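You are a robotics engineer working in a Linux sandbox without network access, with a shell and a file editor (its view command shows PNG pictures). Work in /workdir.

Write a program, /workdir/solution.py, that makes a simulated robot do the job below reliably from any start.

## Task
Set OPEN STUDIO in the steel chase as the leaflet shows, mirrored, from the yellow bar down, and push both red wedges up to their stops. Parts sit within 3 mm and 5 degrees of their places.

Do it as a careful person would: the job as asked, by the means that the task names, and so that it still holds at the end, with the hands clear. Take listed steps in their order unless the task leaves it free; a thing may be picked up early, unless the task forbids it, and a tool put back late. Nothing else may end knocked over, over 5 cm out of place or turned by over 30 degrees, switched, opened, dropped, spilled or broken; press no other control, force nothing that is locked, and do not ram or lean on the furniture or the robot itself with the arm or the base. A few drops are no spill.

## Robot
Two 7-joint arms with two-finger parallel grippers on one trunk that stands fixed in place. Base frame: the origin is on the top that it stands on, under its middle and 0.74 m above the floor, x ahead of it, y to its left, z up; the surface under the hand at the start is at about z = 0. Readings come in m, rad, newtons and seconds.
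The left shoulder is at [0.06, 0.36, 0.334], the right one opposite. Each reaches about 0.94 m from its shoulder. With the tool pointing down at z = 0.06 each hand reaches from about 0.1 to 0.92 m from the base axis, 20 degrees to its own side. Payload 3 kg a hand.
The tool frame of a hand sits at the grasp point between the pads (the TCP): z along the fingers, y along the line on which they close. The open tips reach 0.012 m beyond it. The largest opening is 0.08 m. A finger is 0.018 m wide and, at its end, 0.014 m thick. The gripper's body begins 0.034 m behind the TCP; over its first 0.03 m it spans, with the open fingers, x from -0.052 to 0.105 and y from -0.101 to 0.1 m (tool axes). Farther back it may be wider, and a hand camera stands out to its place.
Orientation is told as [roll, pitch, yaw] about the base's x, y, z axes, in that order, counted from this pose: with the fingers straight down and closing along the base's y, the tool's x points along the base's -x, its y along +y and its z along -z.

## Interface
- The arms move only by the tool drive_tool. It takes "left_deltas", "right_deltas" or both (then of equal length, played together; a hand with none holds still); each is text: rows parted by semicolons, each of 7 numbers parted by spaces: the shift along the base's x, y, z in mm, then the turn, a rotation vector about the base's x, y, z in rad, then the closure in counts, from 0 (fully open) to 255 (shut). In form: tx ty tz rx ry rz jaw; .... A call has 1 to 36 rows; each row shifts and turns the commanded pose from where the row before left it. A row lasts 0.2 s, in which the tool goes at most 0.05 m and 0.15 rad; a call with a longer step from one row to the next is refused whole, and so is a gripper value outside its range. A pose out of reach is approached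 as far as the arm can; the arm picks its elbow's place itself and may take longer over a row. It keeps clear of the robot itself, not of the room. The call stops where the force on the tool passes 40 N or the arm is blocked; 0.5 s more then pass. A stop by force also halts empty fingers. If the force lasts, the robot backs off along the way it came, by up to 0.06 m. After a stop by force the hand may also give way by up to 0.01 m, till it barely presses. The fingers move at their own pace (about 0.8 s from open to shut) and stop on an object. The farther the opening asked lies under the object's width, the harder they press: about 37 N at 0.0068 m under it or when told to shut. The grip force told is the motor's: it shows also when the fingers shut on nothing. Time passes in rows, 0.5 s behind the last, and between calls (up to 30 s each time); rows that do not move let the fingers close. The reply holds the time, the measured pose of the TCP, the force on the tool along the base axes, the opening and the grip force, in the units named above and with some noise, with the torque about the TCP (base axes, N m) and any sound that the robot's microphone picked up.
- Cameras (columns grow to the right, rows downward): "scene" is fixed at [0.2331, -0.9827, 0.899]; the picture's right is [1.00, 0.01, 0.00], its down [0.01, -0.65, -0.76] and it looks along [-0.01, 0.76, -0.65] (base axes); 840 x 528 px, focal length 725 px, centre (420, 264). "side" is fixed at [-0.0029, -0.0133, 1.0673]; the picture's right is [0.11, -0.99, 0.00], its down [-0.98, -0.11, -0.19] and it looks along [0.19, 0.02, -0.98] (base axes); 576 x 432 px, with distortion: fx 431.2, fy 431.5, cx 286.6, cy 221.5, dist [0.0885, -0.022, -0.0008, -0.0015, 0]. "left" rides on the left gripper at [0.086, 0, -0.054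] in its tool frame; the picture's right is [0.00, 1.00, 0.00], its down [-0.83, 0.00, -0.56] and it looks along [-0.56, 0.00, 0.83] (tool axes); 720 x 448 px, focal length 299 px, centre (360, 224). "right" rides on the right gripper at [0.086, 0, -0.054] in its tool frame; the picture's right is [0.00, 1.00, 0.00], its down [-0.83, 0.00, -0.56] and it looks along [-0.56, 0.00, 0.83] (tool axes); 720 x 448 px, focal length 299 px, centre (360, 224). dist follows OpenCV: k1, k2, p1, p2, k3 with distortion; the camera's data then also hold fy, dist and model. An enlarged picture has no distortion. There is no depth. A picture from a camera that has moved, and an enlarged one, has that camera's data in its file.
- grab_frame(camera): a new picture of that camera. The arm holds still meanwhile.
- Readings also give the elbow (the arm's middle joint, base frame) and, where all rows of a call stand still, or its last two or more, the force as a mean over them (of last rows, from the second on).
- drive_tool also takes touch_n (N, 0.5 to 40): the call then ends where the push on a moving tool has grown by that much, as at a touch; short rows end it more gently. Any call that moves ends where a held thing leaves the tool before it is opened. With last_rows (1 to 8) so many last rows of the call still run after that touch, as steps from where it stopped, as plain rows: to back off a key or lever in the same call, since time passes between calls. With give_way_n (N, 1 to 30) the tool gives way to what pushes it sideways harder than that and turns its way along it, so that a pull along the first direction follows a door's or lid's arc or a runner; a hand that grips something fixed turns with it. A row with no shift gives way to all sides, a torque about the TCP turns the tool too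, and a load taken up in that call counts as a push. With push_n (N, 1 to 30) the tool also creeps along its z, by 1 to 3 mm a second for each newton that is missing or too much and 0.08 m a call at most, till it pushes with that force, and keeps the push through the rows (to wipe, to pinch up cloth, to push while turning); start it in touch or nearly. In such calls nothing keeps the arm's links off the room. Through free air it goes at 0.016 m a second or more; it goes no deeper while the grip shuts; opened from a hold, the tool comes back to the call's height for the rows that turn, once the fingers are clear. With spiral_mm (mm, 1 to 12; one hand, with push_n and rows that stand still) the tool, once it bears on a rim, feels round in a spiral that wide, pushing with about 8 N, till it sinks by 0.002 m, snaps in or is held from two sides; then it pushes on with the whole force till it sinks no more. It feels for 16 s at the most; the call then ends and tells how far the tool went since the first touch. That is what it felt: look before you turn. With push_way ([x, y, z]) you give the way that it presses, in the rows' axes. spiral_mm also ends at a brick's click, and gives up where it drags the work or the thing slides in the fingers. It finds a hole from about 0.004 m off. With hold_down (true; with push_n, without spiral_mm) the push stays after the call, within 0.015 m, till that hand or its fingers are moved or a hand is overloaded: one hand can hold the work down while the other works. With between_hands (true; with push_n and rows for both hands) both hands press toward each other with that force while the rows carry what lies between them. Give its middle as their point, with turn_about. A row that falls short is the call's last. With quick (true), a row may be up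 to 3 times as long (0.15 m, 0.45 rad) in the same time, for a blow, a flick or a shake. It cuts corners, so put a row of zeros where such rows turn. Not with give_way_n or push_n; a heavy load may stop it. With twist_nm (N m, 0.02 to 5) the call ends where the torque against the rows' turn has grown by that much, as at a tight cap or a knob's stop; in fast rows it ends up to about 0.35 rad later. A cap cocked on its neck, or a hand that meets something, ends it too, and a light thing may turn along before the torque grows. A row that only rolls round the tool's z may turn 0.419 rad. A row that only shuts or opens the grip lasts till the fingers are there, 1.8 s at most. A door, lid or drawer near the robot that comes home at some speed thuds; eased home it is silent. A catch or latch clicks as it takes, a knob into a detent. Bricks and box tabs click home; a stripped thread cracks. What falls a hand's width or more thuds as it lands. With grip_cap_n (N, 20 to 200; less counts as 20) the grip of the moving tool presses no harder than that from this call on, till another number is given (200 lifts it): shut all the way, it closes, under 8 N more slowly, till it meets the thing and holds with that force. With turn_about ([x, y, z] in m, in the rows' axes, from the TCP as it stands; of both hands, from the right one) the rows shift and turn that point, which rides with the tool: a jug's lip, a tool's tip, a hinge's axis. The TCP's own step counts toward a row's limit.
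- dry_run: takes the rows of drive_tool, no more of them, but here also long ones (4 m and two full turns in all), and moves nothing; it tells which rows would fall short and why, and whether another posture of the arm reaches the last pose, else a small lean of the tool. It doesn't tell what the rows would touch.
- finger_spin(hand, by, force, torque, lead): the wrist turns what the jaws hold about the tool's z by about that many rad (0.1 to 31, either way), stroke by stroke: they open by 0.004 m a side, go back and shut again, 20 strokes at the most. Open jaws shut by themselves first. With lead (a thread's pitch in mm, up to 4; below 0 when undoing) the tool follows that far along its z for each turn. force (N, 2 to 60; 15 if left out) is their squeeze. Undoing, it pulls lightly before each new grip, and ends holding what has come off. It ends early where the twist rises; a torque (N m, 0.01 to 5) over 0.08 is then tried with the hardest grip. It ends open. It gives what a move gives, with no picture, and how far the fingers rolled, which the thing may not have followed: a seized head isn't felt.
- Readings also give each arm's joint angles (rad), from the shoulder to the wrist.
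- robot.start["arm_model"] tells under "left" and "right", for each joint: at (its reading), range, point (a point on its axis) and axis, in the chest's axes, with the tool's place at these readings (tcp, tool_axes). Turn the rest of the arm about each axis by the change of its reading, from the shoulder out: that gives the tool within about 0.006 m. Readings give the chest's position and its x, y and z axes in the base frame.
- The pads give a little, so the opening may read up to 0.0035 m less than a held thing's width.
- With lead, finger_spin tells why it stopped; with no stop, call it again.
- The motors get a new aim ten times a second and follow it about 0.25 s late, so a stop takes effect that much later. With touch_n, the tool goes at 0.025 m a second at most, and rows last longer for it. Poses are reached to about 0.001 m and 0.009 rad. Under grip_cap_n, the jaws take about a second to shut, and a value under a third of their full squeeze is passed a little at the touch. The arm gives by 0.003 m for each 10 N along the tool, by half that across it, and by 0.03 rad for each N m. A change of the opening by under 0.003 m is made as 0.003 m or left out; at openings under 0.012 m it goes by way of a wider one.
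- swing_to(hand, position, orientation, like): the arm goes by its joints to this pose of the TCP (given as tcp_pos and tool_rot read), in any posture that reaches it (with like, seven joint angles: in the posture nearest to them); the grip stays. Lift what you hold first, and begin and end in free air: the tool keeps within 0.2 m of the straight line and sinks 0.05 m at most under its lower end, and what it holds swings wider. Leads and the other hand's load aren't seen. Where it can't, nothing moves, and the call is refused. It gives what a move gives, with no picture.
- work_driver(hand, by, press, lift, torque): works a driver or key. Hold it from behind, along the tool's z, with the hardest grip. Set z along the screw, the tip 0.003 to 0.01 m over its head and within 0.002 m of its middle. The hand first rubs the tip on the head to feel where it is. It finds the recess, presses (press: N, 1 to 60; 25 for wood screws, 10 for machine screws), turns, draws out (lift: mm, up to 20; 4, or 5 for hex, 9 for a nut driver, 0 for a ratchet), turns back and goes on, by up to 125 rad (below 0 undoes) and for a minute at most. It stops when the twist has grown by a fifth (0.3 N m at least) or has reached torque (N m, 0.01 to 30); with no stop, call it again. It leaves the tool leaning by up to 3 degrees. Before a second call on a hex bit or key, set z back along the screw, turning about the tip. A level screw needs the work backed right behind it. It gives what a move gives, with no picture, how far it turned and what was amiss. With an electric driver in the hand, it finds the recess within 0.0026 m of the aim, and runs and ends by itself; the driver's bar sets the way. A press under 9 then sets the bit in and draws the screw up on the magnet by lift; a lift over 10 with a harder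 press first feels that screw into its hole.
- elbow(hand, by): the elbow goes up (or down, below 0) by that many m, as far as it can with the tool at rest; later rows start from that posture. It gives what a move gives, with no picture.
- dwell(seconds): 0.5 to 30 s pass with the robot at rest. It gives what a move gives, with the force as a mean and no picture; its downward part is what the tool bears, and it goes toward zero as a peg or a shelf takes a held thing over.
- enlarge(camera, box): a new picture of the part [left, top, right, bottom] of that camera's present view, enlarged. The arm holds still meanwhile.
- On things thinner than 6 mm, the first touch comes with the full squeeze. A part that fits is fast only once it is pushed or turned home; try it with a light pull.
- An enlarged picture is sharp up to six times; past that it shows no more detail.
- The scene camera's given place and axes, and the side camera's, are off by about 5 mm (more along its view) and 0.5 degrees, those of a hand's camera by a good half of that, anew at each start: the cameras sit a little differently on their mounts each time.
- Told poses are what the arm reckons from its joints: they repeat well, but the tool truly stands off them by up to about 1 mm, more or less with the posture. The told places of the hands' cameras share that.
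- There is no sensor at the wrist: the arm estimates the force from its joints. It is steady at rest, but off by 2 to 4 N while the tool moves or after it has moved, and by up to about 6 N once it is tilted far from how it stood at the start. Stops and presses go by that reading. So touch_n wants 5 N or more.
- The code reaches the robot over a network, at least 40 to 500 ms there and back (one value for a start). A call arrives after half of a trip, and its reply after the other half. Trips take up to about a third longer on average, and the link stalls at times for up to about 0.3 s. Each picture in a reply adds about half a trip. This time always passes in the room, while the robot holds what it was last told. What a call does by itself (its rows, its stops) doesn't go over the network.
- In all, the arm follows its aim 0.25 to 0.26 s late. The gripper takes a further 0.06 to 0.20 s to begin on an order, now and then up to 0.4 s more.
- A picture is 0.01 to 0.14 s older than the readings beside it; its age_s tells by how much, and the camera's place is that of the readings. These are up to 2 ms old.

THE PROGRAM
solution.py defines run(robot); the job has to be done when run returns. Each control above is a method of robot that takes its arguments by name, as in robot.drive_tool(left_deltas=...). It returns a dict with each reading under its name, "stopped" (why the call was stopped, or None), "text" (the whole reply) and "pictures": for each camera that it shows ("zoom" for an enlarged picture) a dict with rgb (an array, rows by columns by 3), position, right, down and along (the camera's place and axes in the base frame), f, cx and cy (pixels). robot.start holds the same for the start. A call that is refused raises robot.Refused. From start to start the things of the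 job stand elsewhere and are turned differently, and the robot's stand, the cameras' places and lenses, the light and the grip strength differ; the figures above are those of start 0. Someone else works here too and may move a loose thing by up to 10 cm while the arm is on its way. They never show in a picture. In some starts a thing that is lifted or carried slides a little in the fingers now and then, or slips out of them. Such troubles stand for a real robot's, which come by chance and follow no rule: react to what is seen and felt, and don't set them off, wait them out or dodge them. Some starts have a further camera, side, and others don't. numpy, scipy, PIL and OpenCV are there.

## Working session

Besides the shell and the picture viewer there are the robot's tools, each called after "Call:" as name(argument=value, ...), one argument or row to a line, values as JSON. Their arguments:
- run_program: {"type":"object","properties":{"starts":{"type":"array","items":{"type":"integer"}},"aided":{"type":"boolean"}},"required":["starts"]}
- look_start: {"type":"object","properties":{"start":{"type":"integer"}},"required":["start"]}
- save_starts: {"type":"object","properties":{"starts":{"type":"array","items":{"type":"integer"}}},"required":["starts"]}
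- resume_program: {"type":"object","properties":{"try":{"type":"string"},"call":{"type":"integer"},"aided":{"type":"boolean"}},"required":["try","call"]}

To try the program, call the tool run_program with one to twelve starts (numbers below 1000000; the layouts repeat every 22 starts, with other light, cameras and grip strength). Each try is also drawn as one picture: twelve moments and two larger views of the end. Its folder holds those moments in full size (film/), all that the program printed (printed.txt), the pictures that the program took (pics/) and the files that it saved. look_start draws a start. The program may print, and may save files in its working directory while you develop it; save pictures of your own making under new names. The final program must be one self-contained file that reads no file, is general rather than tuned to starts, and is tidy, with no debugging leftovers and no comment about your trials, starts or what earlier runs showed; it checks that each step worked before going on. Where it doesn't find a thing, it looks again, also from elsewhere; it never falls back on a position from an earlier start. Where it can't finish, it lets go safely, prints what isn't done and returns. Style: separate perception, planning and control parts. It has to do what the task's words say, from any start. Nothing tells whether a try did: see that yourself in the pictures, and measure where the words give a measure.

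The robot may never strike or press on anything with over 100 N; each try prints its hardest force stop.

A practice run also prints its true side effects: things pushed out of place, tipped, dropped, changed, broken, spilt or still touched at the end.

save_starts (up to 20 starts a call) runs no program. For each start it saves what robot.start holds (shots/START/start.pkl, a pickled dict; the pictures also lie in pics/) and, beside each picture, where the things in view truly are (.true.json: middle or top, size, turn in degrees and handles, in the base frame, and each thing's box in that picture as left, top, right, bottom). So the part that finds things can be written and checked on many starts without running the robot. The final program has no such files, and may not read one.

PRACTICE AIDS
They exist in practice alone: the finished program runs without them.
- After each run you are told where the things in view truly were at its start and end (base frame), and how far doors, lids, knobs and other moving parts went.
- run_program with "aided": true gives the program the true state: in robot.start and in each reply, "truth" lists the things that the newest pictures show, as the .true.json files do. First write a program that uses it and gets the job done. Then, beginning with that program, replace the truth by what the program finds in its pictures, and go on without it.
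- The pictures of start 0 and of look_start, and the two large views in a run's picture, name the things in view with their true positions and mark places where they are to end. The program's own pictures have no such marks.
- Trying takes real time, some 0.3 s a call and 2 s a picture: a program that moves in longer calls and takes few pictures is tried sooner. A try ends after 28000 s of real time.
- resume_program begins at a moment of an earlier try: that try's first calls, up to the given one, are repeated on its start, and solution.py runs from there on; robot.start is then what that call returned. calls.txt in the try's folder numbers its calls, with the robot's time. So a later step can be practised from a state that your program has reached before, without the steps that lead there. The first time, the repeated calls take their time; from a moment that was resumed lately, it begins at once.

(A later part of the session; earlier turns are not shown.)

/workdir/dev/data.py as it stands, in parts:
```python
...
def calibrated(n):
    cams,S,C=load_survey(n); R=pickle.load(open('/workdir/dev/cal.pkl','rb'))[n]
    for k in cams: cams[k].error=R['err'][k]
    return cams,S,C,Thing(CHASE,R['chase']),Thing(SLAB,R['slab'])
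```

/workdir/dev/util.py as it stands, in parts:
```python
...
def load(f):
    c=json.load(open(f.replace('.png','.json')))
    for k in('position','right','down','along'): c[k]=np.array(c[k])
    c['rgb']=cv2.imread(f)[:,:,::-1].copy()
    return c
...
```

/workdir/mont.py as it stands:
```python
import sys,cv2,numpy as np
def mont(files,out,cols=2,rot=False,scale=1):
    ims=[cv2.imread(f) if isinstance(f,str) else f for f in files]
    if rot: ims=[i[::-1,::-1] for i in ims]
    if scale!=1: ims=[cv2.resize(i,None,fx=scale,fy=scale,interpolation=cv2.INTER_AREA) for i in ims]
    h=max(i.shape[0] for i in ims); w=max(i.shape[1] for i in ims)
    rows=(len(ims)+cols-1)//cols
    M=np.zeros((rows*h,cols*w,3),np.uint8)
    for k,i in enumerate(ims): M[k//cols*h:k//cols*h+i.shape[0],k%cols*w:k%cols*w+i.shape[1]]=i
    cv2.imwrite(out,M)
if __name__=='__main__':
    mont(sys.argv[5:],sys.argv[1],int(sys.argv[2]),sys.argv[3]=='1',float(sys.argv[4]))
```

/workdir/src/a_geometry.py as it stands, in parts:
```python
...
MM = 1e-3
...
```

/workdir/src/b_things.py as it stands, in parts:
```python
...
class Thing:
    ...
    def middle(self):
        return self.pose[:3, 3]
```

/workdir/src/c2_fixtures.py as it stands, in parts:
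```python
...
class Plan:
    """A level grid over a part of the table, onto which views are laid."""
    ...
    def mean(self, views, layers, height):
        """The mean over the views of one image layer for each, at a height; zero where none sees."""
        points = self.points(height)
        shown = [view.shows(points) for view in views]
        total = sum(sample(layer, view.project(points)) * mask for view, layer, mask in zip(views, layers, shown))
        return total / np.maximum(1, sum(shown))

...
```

```bash
cd /workdir && cat src/c3_parts.py src/d_kinematics.py src/e_body.py
```

```text
def silhouette(view, things, margin=0):
    """The pixels of a view that some things cover."""
    mask = np.zeros(view.shades.shape[:2], np.uint8)
    for thing in things:
        for solid in thing.kind.solids:
            corners = apply(thing.pose, solid.corners)
            depths = (corners - view.eye) @ view.frame[:3, 2]
            if depths.min() < 10 * MM:
                pairs = np.array(list(itertools.product(corners, repeat=2)))
                corners = np.linspace(pairs[:, 0], pairs[:, 1], 40).reshape(-1, 3)
                corners = corners[(corners - view.eye) @ view.frame[:3, 2] > 10 * MM]
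            if len(corners):
                cv2.fillConvexPoly(mask, cv2.convexHull(np.int32(np.round(view.project(corners)))), 1)
    return cv2.dilate(mask, np.ones((2 * margin + 1,) * 2, np.uint8)) > 0


def ramp(*terms):
    return np.clip(np.minimum.reduce(terms), -1, 1).astype(np.float32)


def colour_evidence(view, slab, chase):
    """For each colour of the parts, how much each pixel speaks for it (1) or against it (-1)."""
    colours, camera = tints(view.shades), view.camera
    on_slab, on_chase = silhouette(view, [slab]), silhouette(view, [chase], 3)
    rows, columns = np.indices(on_slab.shape)
    ground = view.at_height(np.dstack([columns, rows]), 0)[..., :2]
    on_bench = ((ground > BENCH_LOW) & (ground < BENCH_HIGH)).all(2)
    bare_table = on_bench & ~silhouette(view, [slab], 3) & (ground[..., 0] < 0.5)
    bare_slab = on_slab & ~on_chase & (colours[..., 1] < np.percentile(colours[..., 1], 3) + 0.3)
    if bare_slab.mean() > 0.05 or camera.grey is None:
        camera.grey = np.median(colours[bare_slab], 0)
    if bare_table.mean() > 0.25 and bare_slab.mean() > 0.05 or camera.table is None:
        camera.table = np.median(colours[bare_table], 0) - camera.grey
    light, warm, green = cv2.split((colours - camera.grey) * np.float32([1, 1, 1]))
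    warm, green = warm * 0.39 / camera.table[1], green * 0.39 / camera.table[1]

    def over_table(layer):
        """A layer, less what the bare table shows nearby."""
        filled = np.where(bare_table, layer, np.median(layer[bare_table]) if bare_table.any() else 0)
        return layer - cv2.resize(ndimage.median_filter(filled[::8, ::8], 11), layer.shape[::-1])

    paleness = (over_table(cv2.GaussianBlur(green - 0.06 * warm, (0, 0), 1.5))
                + 0.05 * np.clip(over_table(light), 0, 0.3) - 0.012) / 0.008
    pale = np.where(on_slab, np.minimum((warm - 0.2) / 0.07, (green - 0.02) / 0.015), paleness)
    evidence = dict(boxwood=ramp((warm - 0.58) / 0.08, (green - 0.035) / 0.025, (0.2 - green) / 0.03),
                    ink=ramp((-0.95 - light) / 0.2, (green + 0.12) / 0.03),
                    red=ramp((-0.1 - green) / 0.04, (warm - 0.3) / 0.1),
                    brown=ramp((warm - 0.45) / 0.1, (0.03 - green) / 0.02, (green + 0.1) / 0.03, (-0.45 - light) / 0.15),
                    pale=ramp(pale, (0.64 - warm) / 0.06, (warm - 0.15) / 0.07))
    evidence["sort"] = np.maximum.reduce([evidence["boxwood"], ramp(evidence["ink"], (warm - 0.05) / 0.1),
                                          ramp((-0.75 - light) / 0.15, (warm - 0.45) / 0.1, (green + 0.1) / 0.03)])
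    return evidence


class Terrain:
    """The heights of the table and of some things on it."""

    def __init__(self, things):
        self.plan = Plan(BENCH_LOW, BENCH_HIGH, MM)
        self.heights = np.zeros((len(self.plan.ys), len(self.plan.xs)), np.float32)
        solids = [apply(thing.pose, solid.corners) for thing in things for solid in thing.kind.solids]
        for corners in sorted(solids, key=lambda corners: corners[:, 2].max()):
            outline = cv2.convexHull(np.int32(np.round((corners[:, :2] - BENCH_LOW) / MM)))
            cv2.fillConvexPoly(self.heights, outline, float(corners[:, 2].max()))

    def under(self, points):
        cells = np.float32((points[..., :2] - BENCH_LOW) / MM)
        return cv2.remap(self.heights, cells, None, cv2.INTER_NEAREST, borderMode=cv2.BORDER_REPLICATE)

    def lower(self, kind, poses):
        """A stack of poses, each let down until the part touches the terrain."""
        points = np.einsum("nij,kj->nki", poses[:, :3, :3], kind.frame_points, optimize=True) + poses[:, None, :3, 3]
        poses = poses.copy()
        poses[:, 2, 3] += (self.under(points) - points[..., 2]).max(1)
        return poses


def stacked(positions, rotations):
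    poses = np.tile(np.eye(4), (len(positions), 1, 1))
    poses[:, :3, :3], poses[:, :3, 3] = rotations, positions
    return poses


def lean(poses):
    """The angle by which parts stand off their nearest face."""
    return np.arccos(np.minimum(1, abs(poses[..., 2, :3]).max(-1)))


ROLLS = [rot(Y, quarter * math.pi / 2) for quarter in range(4)]
FACES = ROLLS + [rot(X, math.pi / 2), rot(X, -math.pi / 2)]


class Search:
    """Finds parts in some views by matching their shapes to the colours there."""

    def __init__(self, views, slab, chase, known):
        self.views, self.fixtures, self.random = views, [slab, chase], np.random.default_rng(0)
        self.evidence = [colour_evidence(view, slab, chase) for view in views]
        self.terrain, self.known = Terrain(self.fixtures), []
        for thing in known:
            self.explain(thing)

    def explain(self, thing):
        """From now on, the pixels that a thing covers speak for no other."""
        self.known.append(thing)
        for view, evidence in zip(self.views, self.evidence):
            mask = silhouette(view, [thing], 1)
            for layer in evidence.values():
                layer[mask] = np.minimum(layer[mask], -0.1)

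    def cover(self, kind, poses, lettered=False, stride=1, share=False):
        """For each pose: the area that the part would show in the views, weighed by the evidence there."""
        skin, inked = kind.skin[::stride], kind.skin_inked[::stride]
        homogeneous, total, whole, shown = np.float32([*skin.T, np.ones(len(skin))]), 0, 0, 0
        for view, evidence in zip(self.views, self.evidence):
            if not view.shows(poses[0, :3, 3], -20):
                continue
            local = np.float32(inverse(view.frame) @ poses)[:, :3]
            points = local @ homogeneous
            pixels = np.dstack([points[:, axis] / points[:, 2] * view.focal + view.centre[axis] for axis in (0, 1)])
            facing = np.einsum("nij,ni->nj", local[..., :3], -unit(local[..., 3])) @ np.float32(kind.skin_normals[::stride].T)
            areas = np.maximum(facing, 0) * np.float32(kind.skin_areas[::stride] * stride)

            def read(name):
                return cv2.remap(evidence[name], np.float32(pixels), None, cv2.INTER_LINEAR)

            if kind.glyph and lettered:
                votes = (read("sort") + np.where(inked, 1, -1) * read("ink")) / 2
                votes = np.minimum(votes, read("sort"))
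            else:
                votes = read("sort" if kind.glyph else kind.colour)
            total, whole, shown = total + (areas * votes).sum(1), whole + (areas * (votes != 0)).sum(1), shown + 1
        return total / (whole + 1e-9 if share else max(shown, 1)) * (1 - 0.1 * lean(poses))

    def evolve(self, kind, poses, rounds, brood, lettered=False):
        """Improve a stack of poses by random trials, each line on its own."""
        def scores(trials):
            return self.cover(kind, trials, lettered, 1 if lettered else 3)

        best = scores(poses)
        for size in rounds:
            count = len(poses) * brood
            steps = self.random.normal(size=(count, 5)) * (self.random.random((count, 5)) < 0.6) * size * MM
            trials = np.repeat(poses, brood, 0)
            trials[:, :2, 3] += steps[:, :2]
            spins = steps[:, 2:] / (kind.size.max() / 2) * (1.5, 1.5, 1)
            trials[:, :3, :3] = Rotation.from_rotvec(spins).as_matrix() @ trials[:, :3, :3]
            trials = self.terrain.lower(kind, trials)
            tried = scores(trials).reshape(-1, brood)
            better = tried.max(1) > best
            poses[better] = trials[np.arange(len(poses)) * brood + tried.argmax(1)][better]
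            best = np.maximum(best, tried.max(1))
        order = np.argsort(-best)
        return poses[order], best[order]

    def rough_poses(self, kind, seed):
        """The best poses of a shape that lies over a seed point, and their scores."""
        count = 1500
        faces = [face for face in FACES if abs(face[2]) @ kind.size < 60 * MM]
        spins = Rotation.from_rotvec(self.random.uniform(0, 2 * math.pi, (count, 1)) * Z).as_matrix()
        rotations = spins @ np.array(faces)[self.random.integers(len(faces), size=count)]
        offsets = self.random.uniform(-0.5, 0.5, (count, 3)) * (kind.size - 0.5 * np.median(kind.size))
        positions = np.append(seed, 0) + np.einsum("nij,nj->ni", rotations, offsets) + self.random.normal(size=(count, 3)) * 2 * MM
        poses = self.terrain.lower(kind, stacked(positions, rotations))
        poses = poses[np.argsort(-self.cover(kind, poses, stride=3))[:16]]
        poses, _ = self.evolve(kind, poses, (5, 4, 3, 3), 20)
        return self.evolve(kind, poses[:6], (3, 2, 1.5, 1, 0.7), 30)

    def polish(self, thing):
        """Fit a part to its edges, and lay it level where it nearly lies so."""
        screens = [self.fixtures[1], *[other for other in self.known if math.dist(other.middle, thing.middle) < 0.12]]
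        fit(self.views, {thing: spread((3, 3, 1.5), 5)}, (2.5, 2, 1.5, 1), screens)
        level = thing.pose.copy()
        up = level[:3, :3] @ np.round(level[2, :3])
        level[:3, :3] = turn_between(unit(up), Z) @ level[:3, :3]
        level = self.terrain.lower(thing.kind, level[None])[0]
        if lean(thing.pose) < 4 * DEG and abs(level[2, 3] - thing.middle[2]) < 2.5 * MM:
            thing.pose = level
            fit(self.views, {thing: LEVEL}, (1.5, 1, 0.7), screens)
        area = self.cover(thing.kind, thing.pose[None], lettered=True)[0]
        return area, agreement(self.views, thing, screens) or 0

    def readings(self, kinds, rough):
        """What may lie at a rough pose, likeliest first: a merit, the share of edges seen and the thing."""
        axis = np.argmax(kinds[0].size)
        turns = [rot(np.eye(3)[axis], quarter * math.pi / 2) @ end for quarter in range(4) for end in (np.eye(3), rot(Z, math.pi))]
        trials = []
        for kind in kinds:
            distinct = []
            for turned in turns:
                if not any(np.allclose(turned, other @ symmetry[:3, :3]) for other in distinct for symmetry in kind.symmetries):
                    distinct.append(turned)
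            poses = self.terrain.lower(kind, np.array([rough @ pose(rotation=turned) for turned in distinct]))
            trials += [(score, Thing(kind, found)) for found, score in zip(*self.evolve(kind, poses, (1.5, 1), 8, True))]
        trials.sort(key=lambda trial: -trial[0])
        readings = []
        for _, thing in trials[:8]:
            thing.pose = self.evolve(thing.kind, thing.pose[None], (1.5, 1, 0.7), 30, True)[0][0]
            area, share = self.polish(thing)
            readings.append((area, share, thing))
        return readings

    def identify(self, colour, seed):
        """All readings of the part of some colour that lies over a seed point, likeliest first."""
        roughs = [(*self.rough_poses(group[0], seed), group) for group in FAMILIES[colour]]
        most = max(scores[0] for _, scores, _ in roughs)
        if most < 100 * MM ** 2:
            return []
        readings = [reading for poses, scores, group in roughs if scores[0] > 0.75 * most
                    for reading in self.readings(group, poses[0])]
        return sorted([(area / most + share, share, thing) for area, share, thing in readings], key=lambda r: -r[0])

    def discover(self):
        """The parts in the views that aren't known yet."""
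        plan, found = Plan(BENCH_LOW, (0.53, BENCH_HIGH[1]), 2 * MM), []
        for colour in FAMILIES:
            tried = np.zeros((len(plan.ys), len(plan.xs)), np.uint8)
            for _ in range(40):
                layers = [np.maximum(evidence[colour], 0) for evidence in self.evidence]
                peaks = cv2.GaussianBlur(np.float32(plan.mean(self.views, layers, 0.02)), (0, 0), 3) * (1 - tried)
                if peaks.max() < 0.22:
                    break
                seed = plan.place(peaks.argmax())
                cv2.circle(tried, np.unravel_index(peaks.argmax(), peaks.shape)[::-1], 8, 1, -1)
                readings = self.identify(colour, seed)
                if readings: readings[0][2].fill = self.cover(readings[0][2].kind, readings[0][2].pose[None], share=True)[0]
                if readings and readings[0][1] > 0.4 and readings[0][2].fill > 0.15:
                    thing = readings[0][2]
                    thing.readings = readings
                    found.append(thing)
                    self.explain(thing)
        return found


FAMILIES = dict(red=[[WEDGE]], boxwood=[[SORTS[letter] for letter in "SOPENTUDHL"], [SORTS["I"]]],
                brown=[[STICK]], pale=[[SPACER], [REGLET]])
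# =====================================================================================
# Planning: the arms.  The left arm is the mirror image of the right one.
# =====================================================================================

SHOULDER = np.array([0.06, -0.36, 0.334])
MIRROR = np.diag([1.0, -1.0, 1.0, 1.0])
UPPER_ARM, FOREARM, ELBOW_OFFSET, WRIST_OFFSET, WRIST_TO_TCP = 0.316, 0.384, 0.0825, 0.088, 0.207
JOINT_LOW = np.array([-2.862, -1.728, -2.862, 0.105, -2.862, -0.576, -3.648])
JOINT_HIGH = np.array([2.862, 1.728, 2.862, 3.037, 2.862, 3.124, 2.077])


def spins(axis, angles):
    """A stack of poses turned about one of the three axes."""
    first, second = (axis + 1) % 3, (axis + 2) % 3
    frames = np.tile(np.eye(4), (len(angles), 1, 1))
    frames[:, first, first] = frames[:, second, second] = np.cos(angles)
    frames[:, second, first] = np.sin(angles)
    frames[:, first, second] = -np.sin(angles)
    return frames


def link_frames(side, joints):
    """For postures (n x 7): the frames of the seven links and of the tool (8 x n x 4 x 4)."""
    q = np.atleast_2d(joints).T
    frames = [pose(SHOULDER) @ spins(2, q[0])]
    frames.append(frames[-1] @ spins(1, q[1]))
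    frames.append(frames[-1] @ pose(UPPER_ARM * Z) @ spins(2, q[2]))
    frames.append(frames[-1] @ pose(ELBOW_OFFSET * X) @ spins(1, q[3]))
    frames.append(frames[-1] @ pose(FOREARM * Z - ELBOW_OFFSET * X) @ spins(2, q[4]))
    frames.append(frames[-1] @ spins(1, q[5]))
    frames.append(frames[-1] @ pose(-WRIST_OFFSET * X) @ spins(2, q[6]))
    frames.append(frames[-1] @ pose(WRIST_TO_TCP * Z))
    frames = np.array(frames)
    return MIRROR @ frames @ MIRROR if side == "left" else frames


def postures(side, tool, steps=48):
    """All postures within the joints' ranges that reach a pose, over steps of the last joint."""
    tool = MIRROR @ tool @ MIRROR if side == "left" else tool
    q7 = np.tile(np.linspace(JOINT_LOW[6], JOINT_HIGH[6], steps), 2)
    link6 = (tool @ pose(-WRIST_TO_TCP * Z)) @ spins(2, -q7) @ pose(WRIST_OFFSET * X)
    reach = np.einsum("nij,ni->nj", link6[:, :3, :3], link6[:, :3, 3] - SHOULDER)
    upper, fore = math.hypot(UPPER_ARM, ELBOW_OFFSET), math.hypot(FOREARM, ELBOW_OFFSET)
    with np.errstate(invalid="ignore"):
        bend = np.arccos(((reach ** 2).sum(1) - upper ** 2 - fore ** 2) / (2 * upper * fore))
        q4 = bend + math.atan2(ELBOW_OFFSET, UPPER_ARM) + math.atan2(ELBOW_OFFSET, FOREARM)
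        along = FOREARM + UPPER_ARM * np.cos(q4) + ELBOW_OFFSET * np.sin(q4)
        spread = np.arccos(along / np.hypot(reach[:, 0], reach[:, 2]))
    q6 = np.arctan2(-reach[:, 0], reach[:, 2]) + np.repeat([1, -1], steps) * spread
    q6 = (q6 + 2) % (2 * math.pi) - 2
    across = np.cos(q6) * reach[:, 0] + np.sin(q6) * reach[:, 2]
    q5 = np.arctan2(reach[:, 1], -across)
    link3 = link6 @ spins(1, -q6) @ spins(2, -q5) @ spins(1, -q4)
    found = []
    for sign in (1, -1):
        q1 = np.arctan2(sign * link3[:, 1, 2], sign * link3[:, 0, 2])
        q2 = sign * np.arccos(np.clip(link3[:, 2, 2], -1, 1))
        q3 = np.arctan2(sign * link3[:, 2, 1], -sign * link3[:, 2, 0])
        found.append(np.column_stack([q1, q2, q3, q4, q5, q6, q7]))
    found = np.vstack(found)
    return found[((found > JOINT_LOW) & (found < JOINT_HIGH)).all(1)]

def lattice(x0, x1, y0, y1, z0, z1, pitch):
    """Points on the surface of a box, all given in millimetres."""
    spans = [np.linspace(a, b, 1 + math.ceil(abs(b - a) / pitch)) for a, b in ((x0, x1), (y0, y1), (z0, z1))]
    points = np.stack(np.meshgrid(*spans), -1).reshape(-1, 3)
    return points[((points == (x0, y0, z0)) | (points == (x1, y1, z1))).any(1)] * MM


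def beads(start, end, radius):
    """A capsule, given in millimetres, as a string of balls (x, y, z, radius)."""
    count = 2 + int(math.dist(start, end) / 35)
    return np.column_stack([np.linspace(start, end, count), np.full(count, radius)]) * MM


def gap(first, second):
    """The least distance between two stacks of sets of balls."""
    between = np.linalg.norm(first[..., :, None, :3] - second[..., None, :, :3], axis=-1)
    return (between - first[..., :, None, 3] - second[..., None, :, 3]).min((-1, -2))


# The finger on the tool's +y side, with its pad at y = 0, and the rest of the hand (tool frame).
FINGER = np.vstack([lattice(-9, 9, 0, 14.5, -7, 12, 4.5), lattice(-10, 10, 2, 20, -16, -12, 5),
                    lattice(-10.5, 10.5, 2, 27, -34, -22, 7)])
PALM = np.vstack([lattice(-20, 20, -101, 101, -90, -34, 14), lattice(-31, 31, -55, 55, -100, -46, 16),
                  lattice(-52, -27, -16, 16, -84, -46, 13), lattice(72, 96, -22, 22, -74, -46, 12),
                  lattice(90, 106, -22, 22, -84, -62, 12), lattice(30, 90, -12, 12, -100, -78, 15)])

# Each arm as balls, by the number of the frame that they ride on.
UPPER_LINKS = {0: np.vstack([beads((0, 0, -300), (0, 0, -60), 60), beads((0, -70, 0), (0, 70, 0), 60)]),
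               1: beads((0, 0, 0), (0, 0, 240), 58)}
MIDDLE_LINKS = {3: beads((0, -55, 0), (0, 55, 0), 58), 4: beads((0, 0, -300), (0, 0, -200), 58)}
LOWER_LINKS = {4: beads((0, 75, -170), (0, 85, -20), 35), 5: beads((0, -35, 0), (0, 70, 0), 50),
               7: np.vstack([beads((0, 0, -250), (0, 0, -125), 46), beads((0, -45, -130), (0, 45, -130), 32),
                             beads((0, -75, -75), (0, 75, -75), 28), beads((0, -82, -52), (0, 82, -52), 22),
                             beads((-35, 0, -65), (-35, 0, -65), 24), beads((45, 0, -85), (90, 0, -66), 24),
                             beads((0, -42, -20), (0, 42, -20), 15), beads((0, -36, 0), (0, 36, 0), 12)])}
STAND = np.vstack([beads((-20, -360, 20), (55, -360, 20), 78), beads((-20, 360, 20), (55, 360, 20), 78),
                   beads((-30, 0, 20), (20, 0, 90), 45), beads((-10, 0, 100), (-10, 0, 1000), 30)])


def posed_balls(frames, links):
    """The balls of some links for a stack of postures (n x balls x 4)."""
    sets = []
    for number, balls in links.items():
        middles = np.einsum("nij,kj->nki", frames[number, :, :3, :3], balls[:, :3]) + frames[number, :, None, :3, 3]
        sets.append(np.dstack([middles, np.broadcast_to(balls[:, 3], middles.shape[:2])]))
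    return np.hstack(sets)


def own_clearance(side, joints):
    """For each posture: how far the arm keeps from itself and from the robot's stand."""
    frames = link_frames(side, joints)
    upper, middle, lower = (posed_balls(frames, links) for links in (UPPER_LINKS, MIDDLE_LINKS, LOWER_LINKS))
    return np.minimum.reduce([gap(lower, upper), gap(lower, STAND), gap(middle, STAND)])
```

```bash
cd /workdir && cat dev/mod.py dev/data.py dev/t_detect.py dev/exp_head.py dev/collect_survey.py
```

```text
import glob,os,sys,types
ROOT='/workdir'
def source(upto='z'):
    return '\n'.join(open(f).read() for f in sorted(glob.glob(ROOT+'/src/*.py')) if os.path.basename(f)[0]<=upto)
for f in sorted(glob.glob(ROOT+'/src/*.py')):
    exec(compile(open(f).read(),f,'exec'),globals())
import sys,pickle,glob,json,time; sys.path.insert(0,'/workdir/dev'); sys.path.insert(0,'/workdir')
from mod import *
from mont import mont
np.set_printoptions(precision=2,suppress=True,linewidth=200)
def truth(s):
    th={}
    for f in glob.glob(f'/workdir/shots/{s}/pics/*.true.json'):
        for t in json.load(open(f))['things']: th[(t['name'],tuple(t['centre']))]=t
    return list(th.values())
def kind_of(name):
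    return SORTS[name[7].upper()] if name.startswith('letter') else {'spa':SPACER,'reg':REGLET,'quo':WEDGE,'ste':STICK}[name[:3]]
def load_survey(n):
    L=pickle.load(open(f'/workdir/runs/0{"09" if n<11 else "10"}_start{n}/log.pkl','rb'))
    cams={'left':Camera(),'right':Camera()}; out={'survey':[],'chase':[]}
    for l in L:
        if l['tag'] in out:
            v=View(l['pic'],cams[l['hand']]); v.rgb=l['pic']['rgb']; v.hand=l['hand']; out[l['tag']].append(v)
    return cams,out['survey'],out['chase']
def rgb_of(v): return np.clip(np.exp(v.shades)-12,0,255).astype(np.uint8)
def draw(v,things,k=2,screens=(),crop=None,size=None):
    im=cv2.resize(getattr(v,'rgb',rgb_of(v))[...,::-1],None,fx=k,fy=k,interpolation=cv2.INTER_CUBIC)
    for t in things:
        ch=visible_edges(v,t,[o for o in screens if o is not t])
        for p,l in zip(v.project(apply(t.pose,t.kind.edges.points[ch])),t.kind.edges.looks[ch]):
            cv2.circle(im,tuple(int(round((q+.5)*k-.5)) for q in p),1,(255,255,0) if l else (0,255,0),-1)
    if crop is not None:
        c=(v.project(crop)+.5)*k; r=size*v.focal/np.linalg.norm(crop-v.eye)*k
        M=np.array([[130/r,0,130-c[0]*130/r],[0,130/r,130-c[1]*130/r]]); im=cv2.warpAffine(im,M,(260,260),flags=cv2.INTER_AREA)
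    return im
def calibrated(n):
    cams,S,C=load_survey(n); R=pickle.load(open('/workdir/dev/cal.pkl','rb'))[n]
    for k in cams: cams[k].error=R['err'][k]
    return cams,S,C,Thing(CHASE,R['chase']),Thing(SLAB,R['slab'])
import sys; sys.path.insert(0,'/workdir/dev')
from data import *
cv2.setNumThreads(1)
def same(a,b): return a.kind is b.kind and min(apart(a.pose@s,b.pose)[1] for s in a.kind.symmetries)<0.4
def compare(n,found):
    msgs=[]; left=list(found)
    for t in truth(n):
        k=kind_of(t['name']); f=min(left,key=lambda f:math.dist(f.middle,t['centre']),default=None)
        if f is None or math.dist(f.middle,t['centre'])>0.015: msgs.append(f"MISS {k.name} {t['centre']} t{t['tilt']}"); continue
        left.remove(f); tilt=np.arccos(np.clip(f.pose[2,2],-1,1))/DEG
        if len(k.symmetries)==4: tilt=min(tilt,180-tilt)
        m=180 if len(k.symmetries)>1 else 360; dy=(heading(f.pose[:,0])/DEG-t['yaw']+m/2)%m-m/2
        e=math.dist(f.middle,t['centre'])*1000
        r=getattr(f,'readings',None); mar=r[0][0]-next((x[0] for x in r if not same(x[2],f)),0) if r else 9
        if f.kind is not k or e>3.5 or abs(tilt-t['tilt'])>5 or (t['tilt']<60 and abs(dy)>5): msgs.append(f"BAD {k.name}->{f.kind.name} e{e:.1f} t{t['tilt']}/{tilt:.0f} dy{dy:.0f} m{mar:.2f} s{r[0][1]:.2f}")
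    msgs+=[f"+{f.kind.name}"+('' if f.kind.name in 'HL' else f" {f.middle*1000} s{f.readings[0][1]:.2f} f{f.fill:.2f}") for f in left]
    return msgs
def one(n):
    cams,S,C,ch,slab=calibrated(n); t0=time.time()
    found=Search(S,slab,ch,[]).discover()
    pickle.dump([(f.kind.name,f.pose) for f in found],open(f'/workdir/dev/found{n}.pkl','wb'))
    if len(sys.argv)==2: mont([draw(v,found,2) for v in (S[2],S[3])],'/workdir/pics/a.png',1)
    return f"{n} {time.time()-t0:.0f}s min s{min(f.readings[0][1] for f in found):.2f} f{min(f.fill for f in found):.2f} "+'; '.join(compare(n,found))
if __name__=='__main__':
    import multiprocessing as mp
    with mp.Pool(2) as p:
        for r in p.imap(one,[int(a) for a in sys.argv[1:]] or range(22)): print(r,flush=True)
import time,pickle
LOG=[]
DOWN=np.diag([-1,1,-1.])
def tool(st,s): return pose(st[s+'_tcp_pos'],Rotation.from_euler('xyz',st[s+'_tool_rot']).as_matrix()@DOWN)
def rows(a,b,jaw=0,step=0.048):
    d=difference(a,b); n=int(max(1,np.ceil(np.linalg.norm(d[:3])/step),np.ceil(np.linalg.norm(d[3:])/0.145)))
    return ';'.join([' '.join(f'{v:.4f}' for v in list(d[:3]*1000/n)+list(d[3:]/n))+f' {jaw}']*n)
def go(robot,st,s,T,jaw=0,step=0.048): return robot.drive_tool(**{s+'_deltas':rows(tool(st,s),T,jaw,step)})
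def swing(robot,s,T,q):
    return robot.swing_to(hand=s,position=[float(v) for v in T[:3,3]],orientation=[float(v) for v in Rotation.from_matrix(T[:3,:3]@DOWN).as_euler('xyz')],like=[float(v) for v in q])
def cam(p,yaw,pitch):
    R=rot(Z,yaw)@rot(Y,pitch)@DOWN
    return pose(np.array(p)-R@[0.086,0,-0.054],R)
def near(s,T,q):
    Q=postures(s,T,200); return Q[np.abs(Q-q).sum(1).argmin()] if len(Q) else q
import time,pickle
LOG=[]
DOWN=np.diag([-1,1,-1.])
def tool(st,s): return pose(st[s+'_tcp_pos'],Rotation.from_euler('xyz',st[s+'_tool_rot']).as_matrix()@DOWN)
def go(robot,st,targets):
    steps={s:difference(tool(st,s),T) for s,T in targets.items()}
    n=int(max(max(1,np.ceil(np.linalg.norm(d[:3])/0.048),np.ceil(np.linalg.norm(d[3:])/0.145)) for d in steps.values()))
    t=time.time()
    r=robot.drive_tool(**{s+'_deltas':';'.join([' '.join(f'{v:.4f}' for v in list(d[:3]*1000/n)+list(d[3:]/n))+' 0']*n) for s,d in steps.items()})
    bad=[(s,np.round(apart(tool(r,s),T),3)) for s,T in targets.items() if apart(tool(r,s),T)[0]>0.004]
    LOG.append(dict(tag='t',n=n,sim=r['time'],real=time.time()-t,bad=bad,stop=r['stopped']))
    return r
def cam(p,yaw,pitch):
    R=rot(Z,yaw)@rot(Y,pitch)@DOWN
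    return pose(np.array(p)-R@[0.086,0,-0.054],R)
def snap(robot,st,s,tag):
    t=time.time()
    r=robot.enlarge(camera=s,box=[111,0,609,310])
    p=r['pictures']['zoom']
    LOG.append(dict(tag=tag,hand=s,pic=p,tool=tool(st,s),real=time.time()-t,q=st[s+'_joint angles']))
    return p
def run(robot):
    st=robot.start
    best=(0,None)
    for k in range(4):
        x,p=((0.42,0.64),(0.29,0.40))[k%2]
        x2,p2=((0.44,0.73),(0.29,0.42))[(k+1)%2]
        st=go(robot,st,{'left':cam([x,0.50-0.13*k,0.46],0,p),'right':cam([x,-0.02-0.13*k,0.46],0,p)})
        for s in('left','right'):
            c=snap(robot,st,s,'survey')
            im=cv2.GaussianBlur(c['rgb'].astype(np.float32),(0,0),1)+1
            m=(im[...,2]<0.27*im[...,0])&(im[...,1]>0.7*im[...,0])&(im[...,0]>90)
            n,lab,stat,cen=cv2.connectedComponentsWithStats(m.astype(np.uint8))
            for i in range(1,n):
                d=c['along']+c['right']*(cen[i,0]-c['cx'])/c['f']+c['down']*(cen[i,1]-c['cy'])/c['f']
                P=c['position']+d*(0.03-c['position'][2])/d[2]
                if stat[i,4]>best[0] and P[0]<0.48 and stat[i,2]>2.5*stat[i,3]: best=(stat[i,4],P)
    C=best[1]-[0.08,0,0]
    st=go(robot,st,{'left':cam([C[0],C[1]+0.1,0.26],-1.5,0.1),'right':cam([0.33,-0.42,0.36],0,0.2)}); snap(robot,st,'left','chase')
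    st=go(robot,st,{'left':cam([C[0],C[1]-0.03,0.26],1.3,0.3)}); snap(robot,st,'left','chase')
    st=go(robot,st,{'left':cam([0.33,0.55,0.36],0,0.2),'right':cam([C[0],C[1]-0.1,0.26],1.5,0.1)}); snap(robot,st,'right','chase')
    st=go(robot,st,{'right':cam([C[0],C[1]+0.03,0.26],-1.3,0.3)}); snap(robot,st,'right','chase')
    pickle.dump(LOG,open('log.pkl','wb'))
    if 0: print([ (l['bad'],l['stop']) for l in LOG if l['tag']=='t' and (l['bad'] or l['stop'])])
```

View /workdir/start0/pics/000_scene.png

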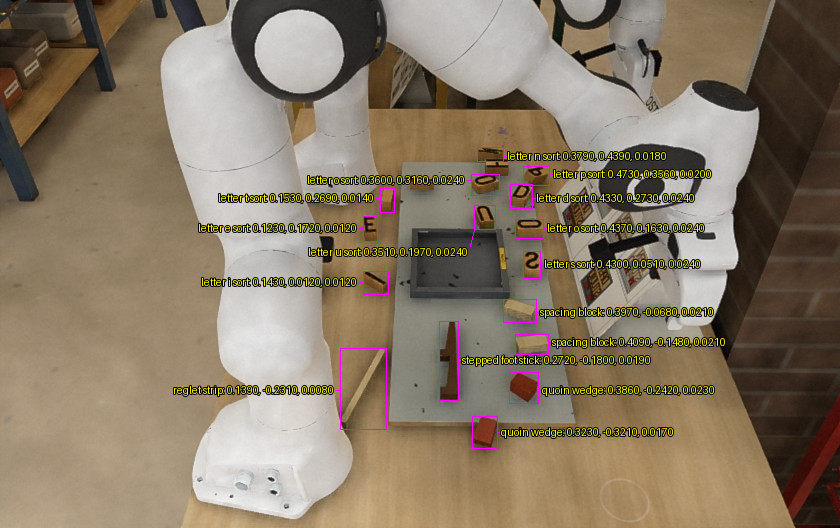

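```bash
cd /workdir && ls runs/005_start0/pics runs/005_start0 && cat mont.py dev/show_survey.py && python3 -c "
import json
d=json.load(open('shots/0/pics/000_scene.true.json'))
print(d.keys())
for t in d['things'][:3]: print(t)
print({k:v for k,v in d.items() if k!='things'})
"
```

```text
runs/005_start0:
calls.txt
film
film.png
pics
printed.txt
solution.py

runs/005_start0/pics:
000_left.json
000_left.png
000_right.json
000_right.png
000_scene.json
000_scene.png
000_side.json
000_side.png
003_left.json
003_left.png
004_zoom.json
004_zoom.png
006_zoom.json
006_zoom.png
007_zoom.json
007_zoom.png
008_zoom.json
008_zoom.png
009_zoom.json
009_zoom.png
010_zoom.json
010_zoom.png
014_right.json
014_right.png
015_zoom.json
015_zoom.png
018_right.json
018_right.png
019_zoom.json
019_zoom.png
021_right.json
021_right.png
023_zoom.json
023_zoom.png
025_right.json
025_right.png
026_zoom.json
026_zoom.png
029_right.json
029_right.png
030_zoom.json
030_zoom.png
032_right.json
032_right.png
033_zoom.json
033_zoom.png
import sys,cv2,numpy as np
def mont(files,out,cols=2,rot=False,scale=1):
    ims=[cv2.imread(f) if isinstance(f,str) else f for f in files]
    if rot: ims=[i[::-1,::-1] for i in ims]
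    if scale!=1: ims=[cv2.resize(i,None,fx=scale,fy=scale,interpolation=cv2.INTER_AREA) for i in ims]
    h=max(i.shape[0] for i in ims); w=max(i.shape[1] for i in ims)
    rows=(len(ims)+cols-1)//cols
    M=np.zeros((rows*h,cols*w,3),np.uint8)
    for k,i in enumerate(ims): M[k//cols*h:k//cols*h+i.shape[0],k%cols*w:k%cols*w+i.shape[1]]=i
    cv2.imwrite(out,M)
if __name__=='__main__':
    mont(sys.argv[5:],sys.argv[1],int(sys.argv[2]),sys.argv[3]=='1',float(sys.argv[4]))
import sys,pickle,glob; sys.path.insert(0,'/workdir')
from mont import mont
n=int(sys.argv[1])
L=pickle.load(open(glob.glob(f'/workdir/runs/0{"09" if n<11 else "10"}_start{n}/log.pkl')[0],'rb'))
P=[l for l in L if l['tag'] in('survey','chase')]
P=sorted([l for l in P if l['tag']=='survey'],key=lambda l:-l['pic']['position'][1])+[l for l in P if l['tag']=='chase']
mont([l['pic']['rgb'][::-1,::-1,::-1].copy() if 0 else l['pic']['rgb'][:,:,::-1].copy() for l in P],'/workdir/pics/a.png',3,scale=0.75)
dict_keys(['time_s', 'things'])
{'name': 'spacing block', 'centre': [0.409, -0.148, 0.021], 'size': [0.022, 0.05, 0.017], 'yaw': -80.0, 'tilt': 0, 'foot_top_z': [0.012, 0.029], 'box': [515, 334, 548, 354]}
{'name': 'letter o sort', 'centre': [0.437, 0.163, 0.024], 'size': [0.031, 0.05, 0.023], 'yaw': 94.0, 'tilt': 0, 'foot_top_z': [0.012, 0.035], 'box': [515, 219, 543, 238]}
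{'name': 'letter p sort', 'centre': [0.473, 0.356, 0.02], 'size': [0.026, 0.05, 0.023], 'yaw': 129.0, 'tilt': 19, 'foot_top_z': [0.0, 0.04], 'box': [523, 166, 549, 185]}
{'time_s': 0.0}
```

```bash
cd /workdir && python3 mont.py pics/b.png 2 0 1 runs/005_start0/pics/004_zoom.png runs/005_start0/pics/003_left.png && python3 dev/show_survey.py 4
```

```text
(no output)
```

View /workdir/pics/b.png

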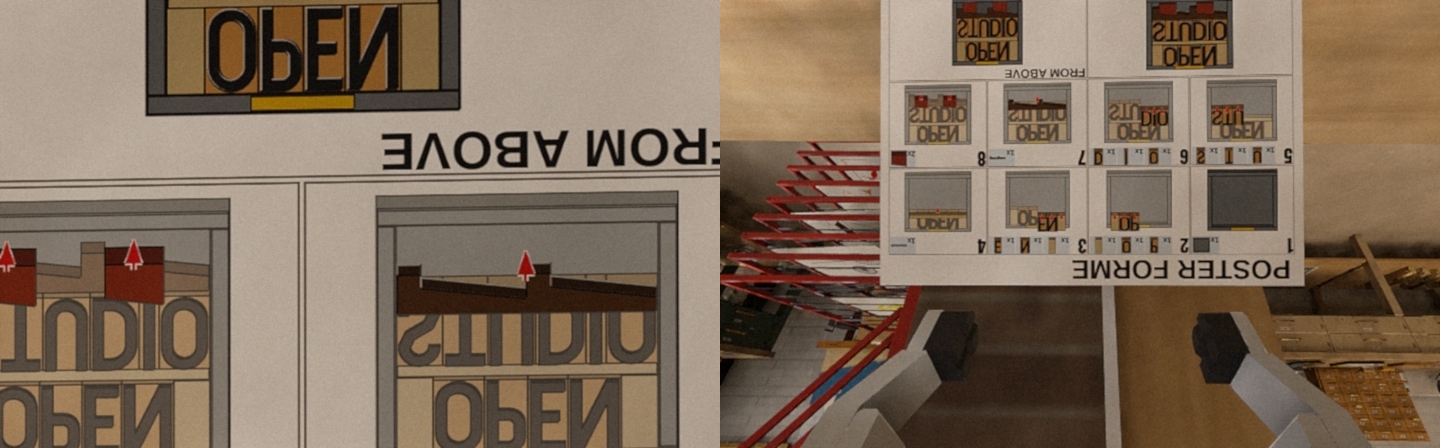

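View /workdir/pics/a.png

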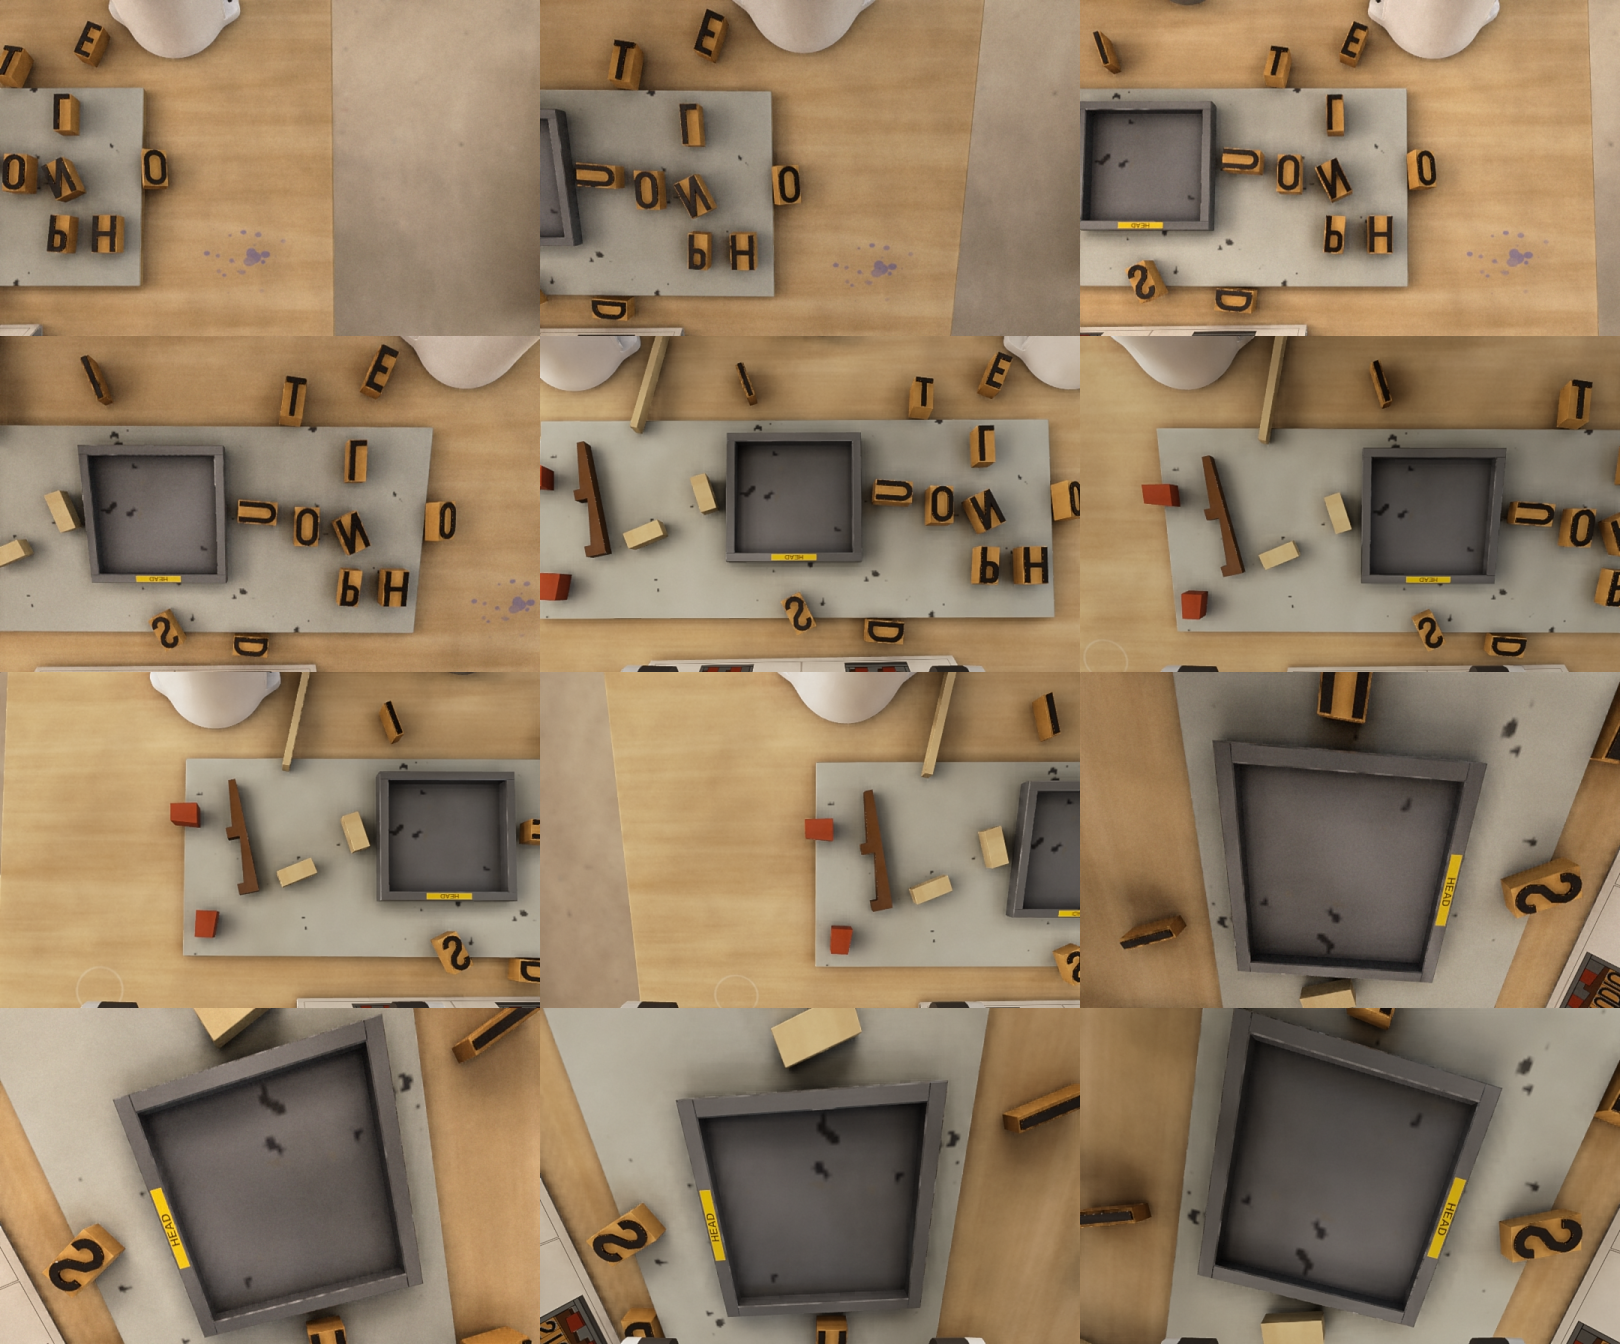

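```bash
cd /workdir && cat > dev/t_leaf.py <<'EOF'
import sys; sys.path.insert(0,'/workdir/dev')
from data import *
ims=[]
for n in range(22):
    cams,S,C,ch,slab=calibrated(n)
    plan=Plan((0.46,-0.5),(0.58,0.6),1.5*MM)
    im=np.dstack([plan.mean(S,[v.rgb[...,c].astype(np.float32) for v in S],0.0) for c in (2,1,0)])
    im=np.ascontiguousarray(im.transpose(1,0,2)).astype(np.uint8)
    cv2.putText(im,f'{n} y{ch.middle[1]:.3f}',(3,14),0,0.5,(0,0,255),1)
    cv2.line(im,(int((ch.middle[1]+0.5)/0.0015),0),(int((ch.middle[1]+0.5)/0.0015),20),(255,0,0),1)
    ims.append(im)
mont(ims,'/workdir/pics/a.png',2)
EOF
python3 dev/t_leaf.py
```

```text
(no output)
```

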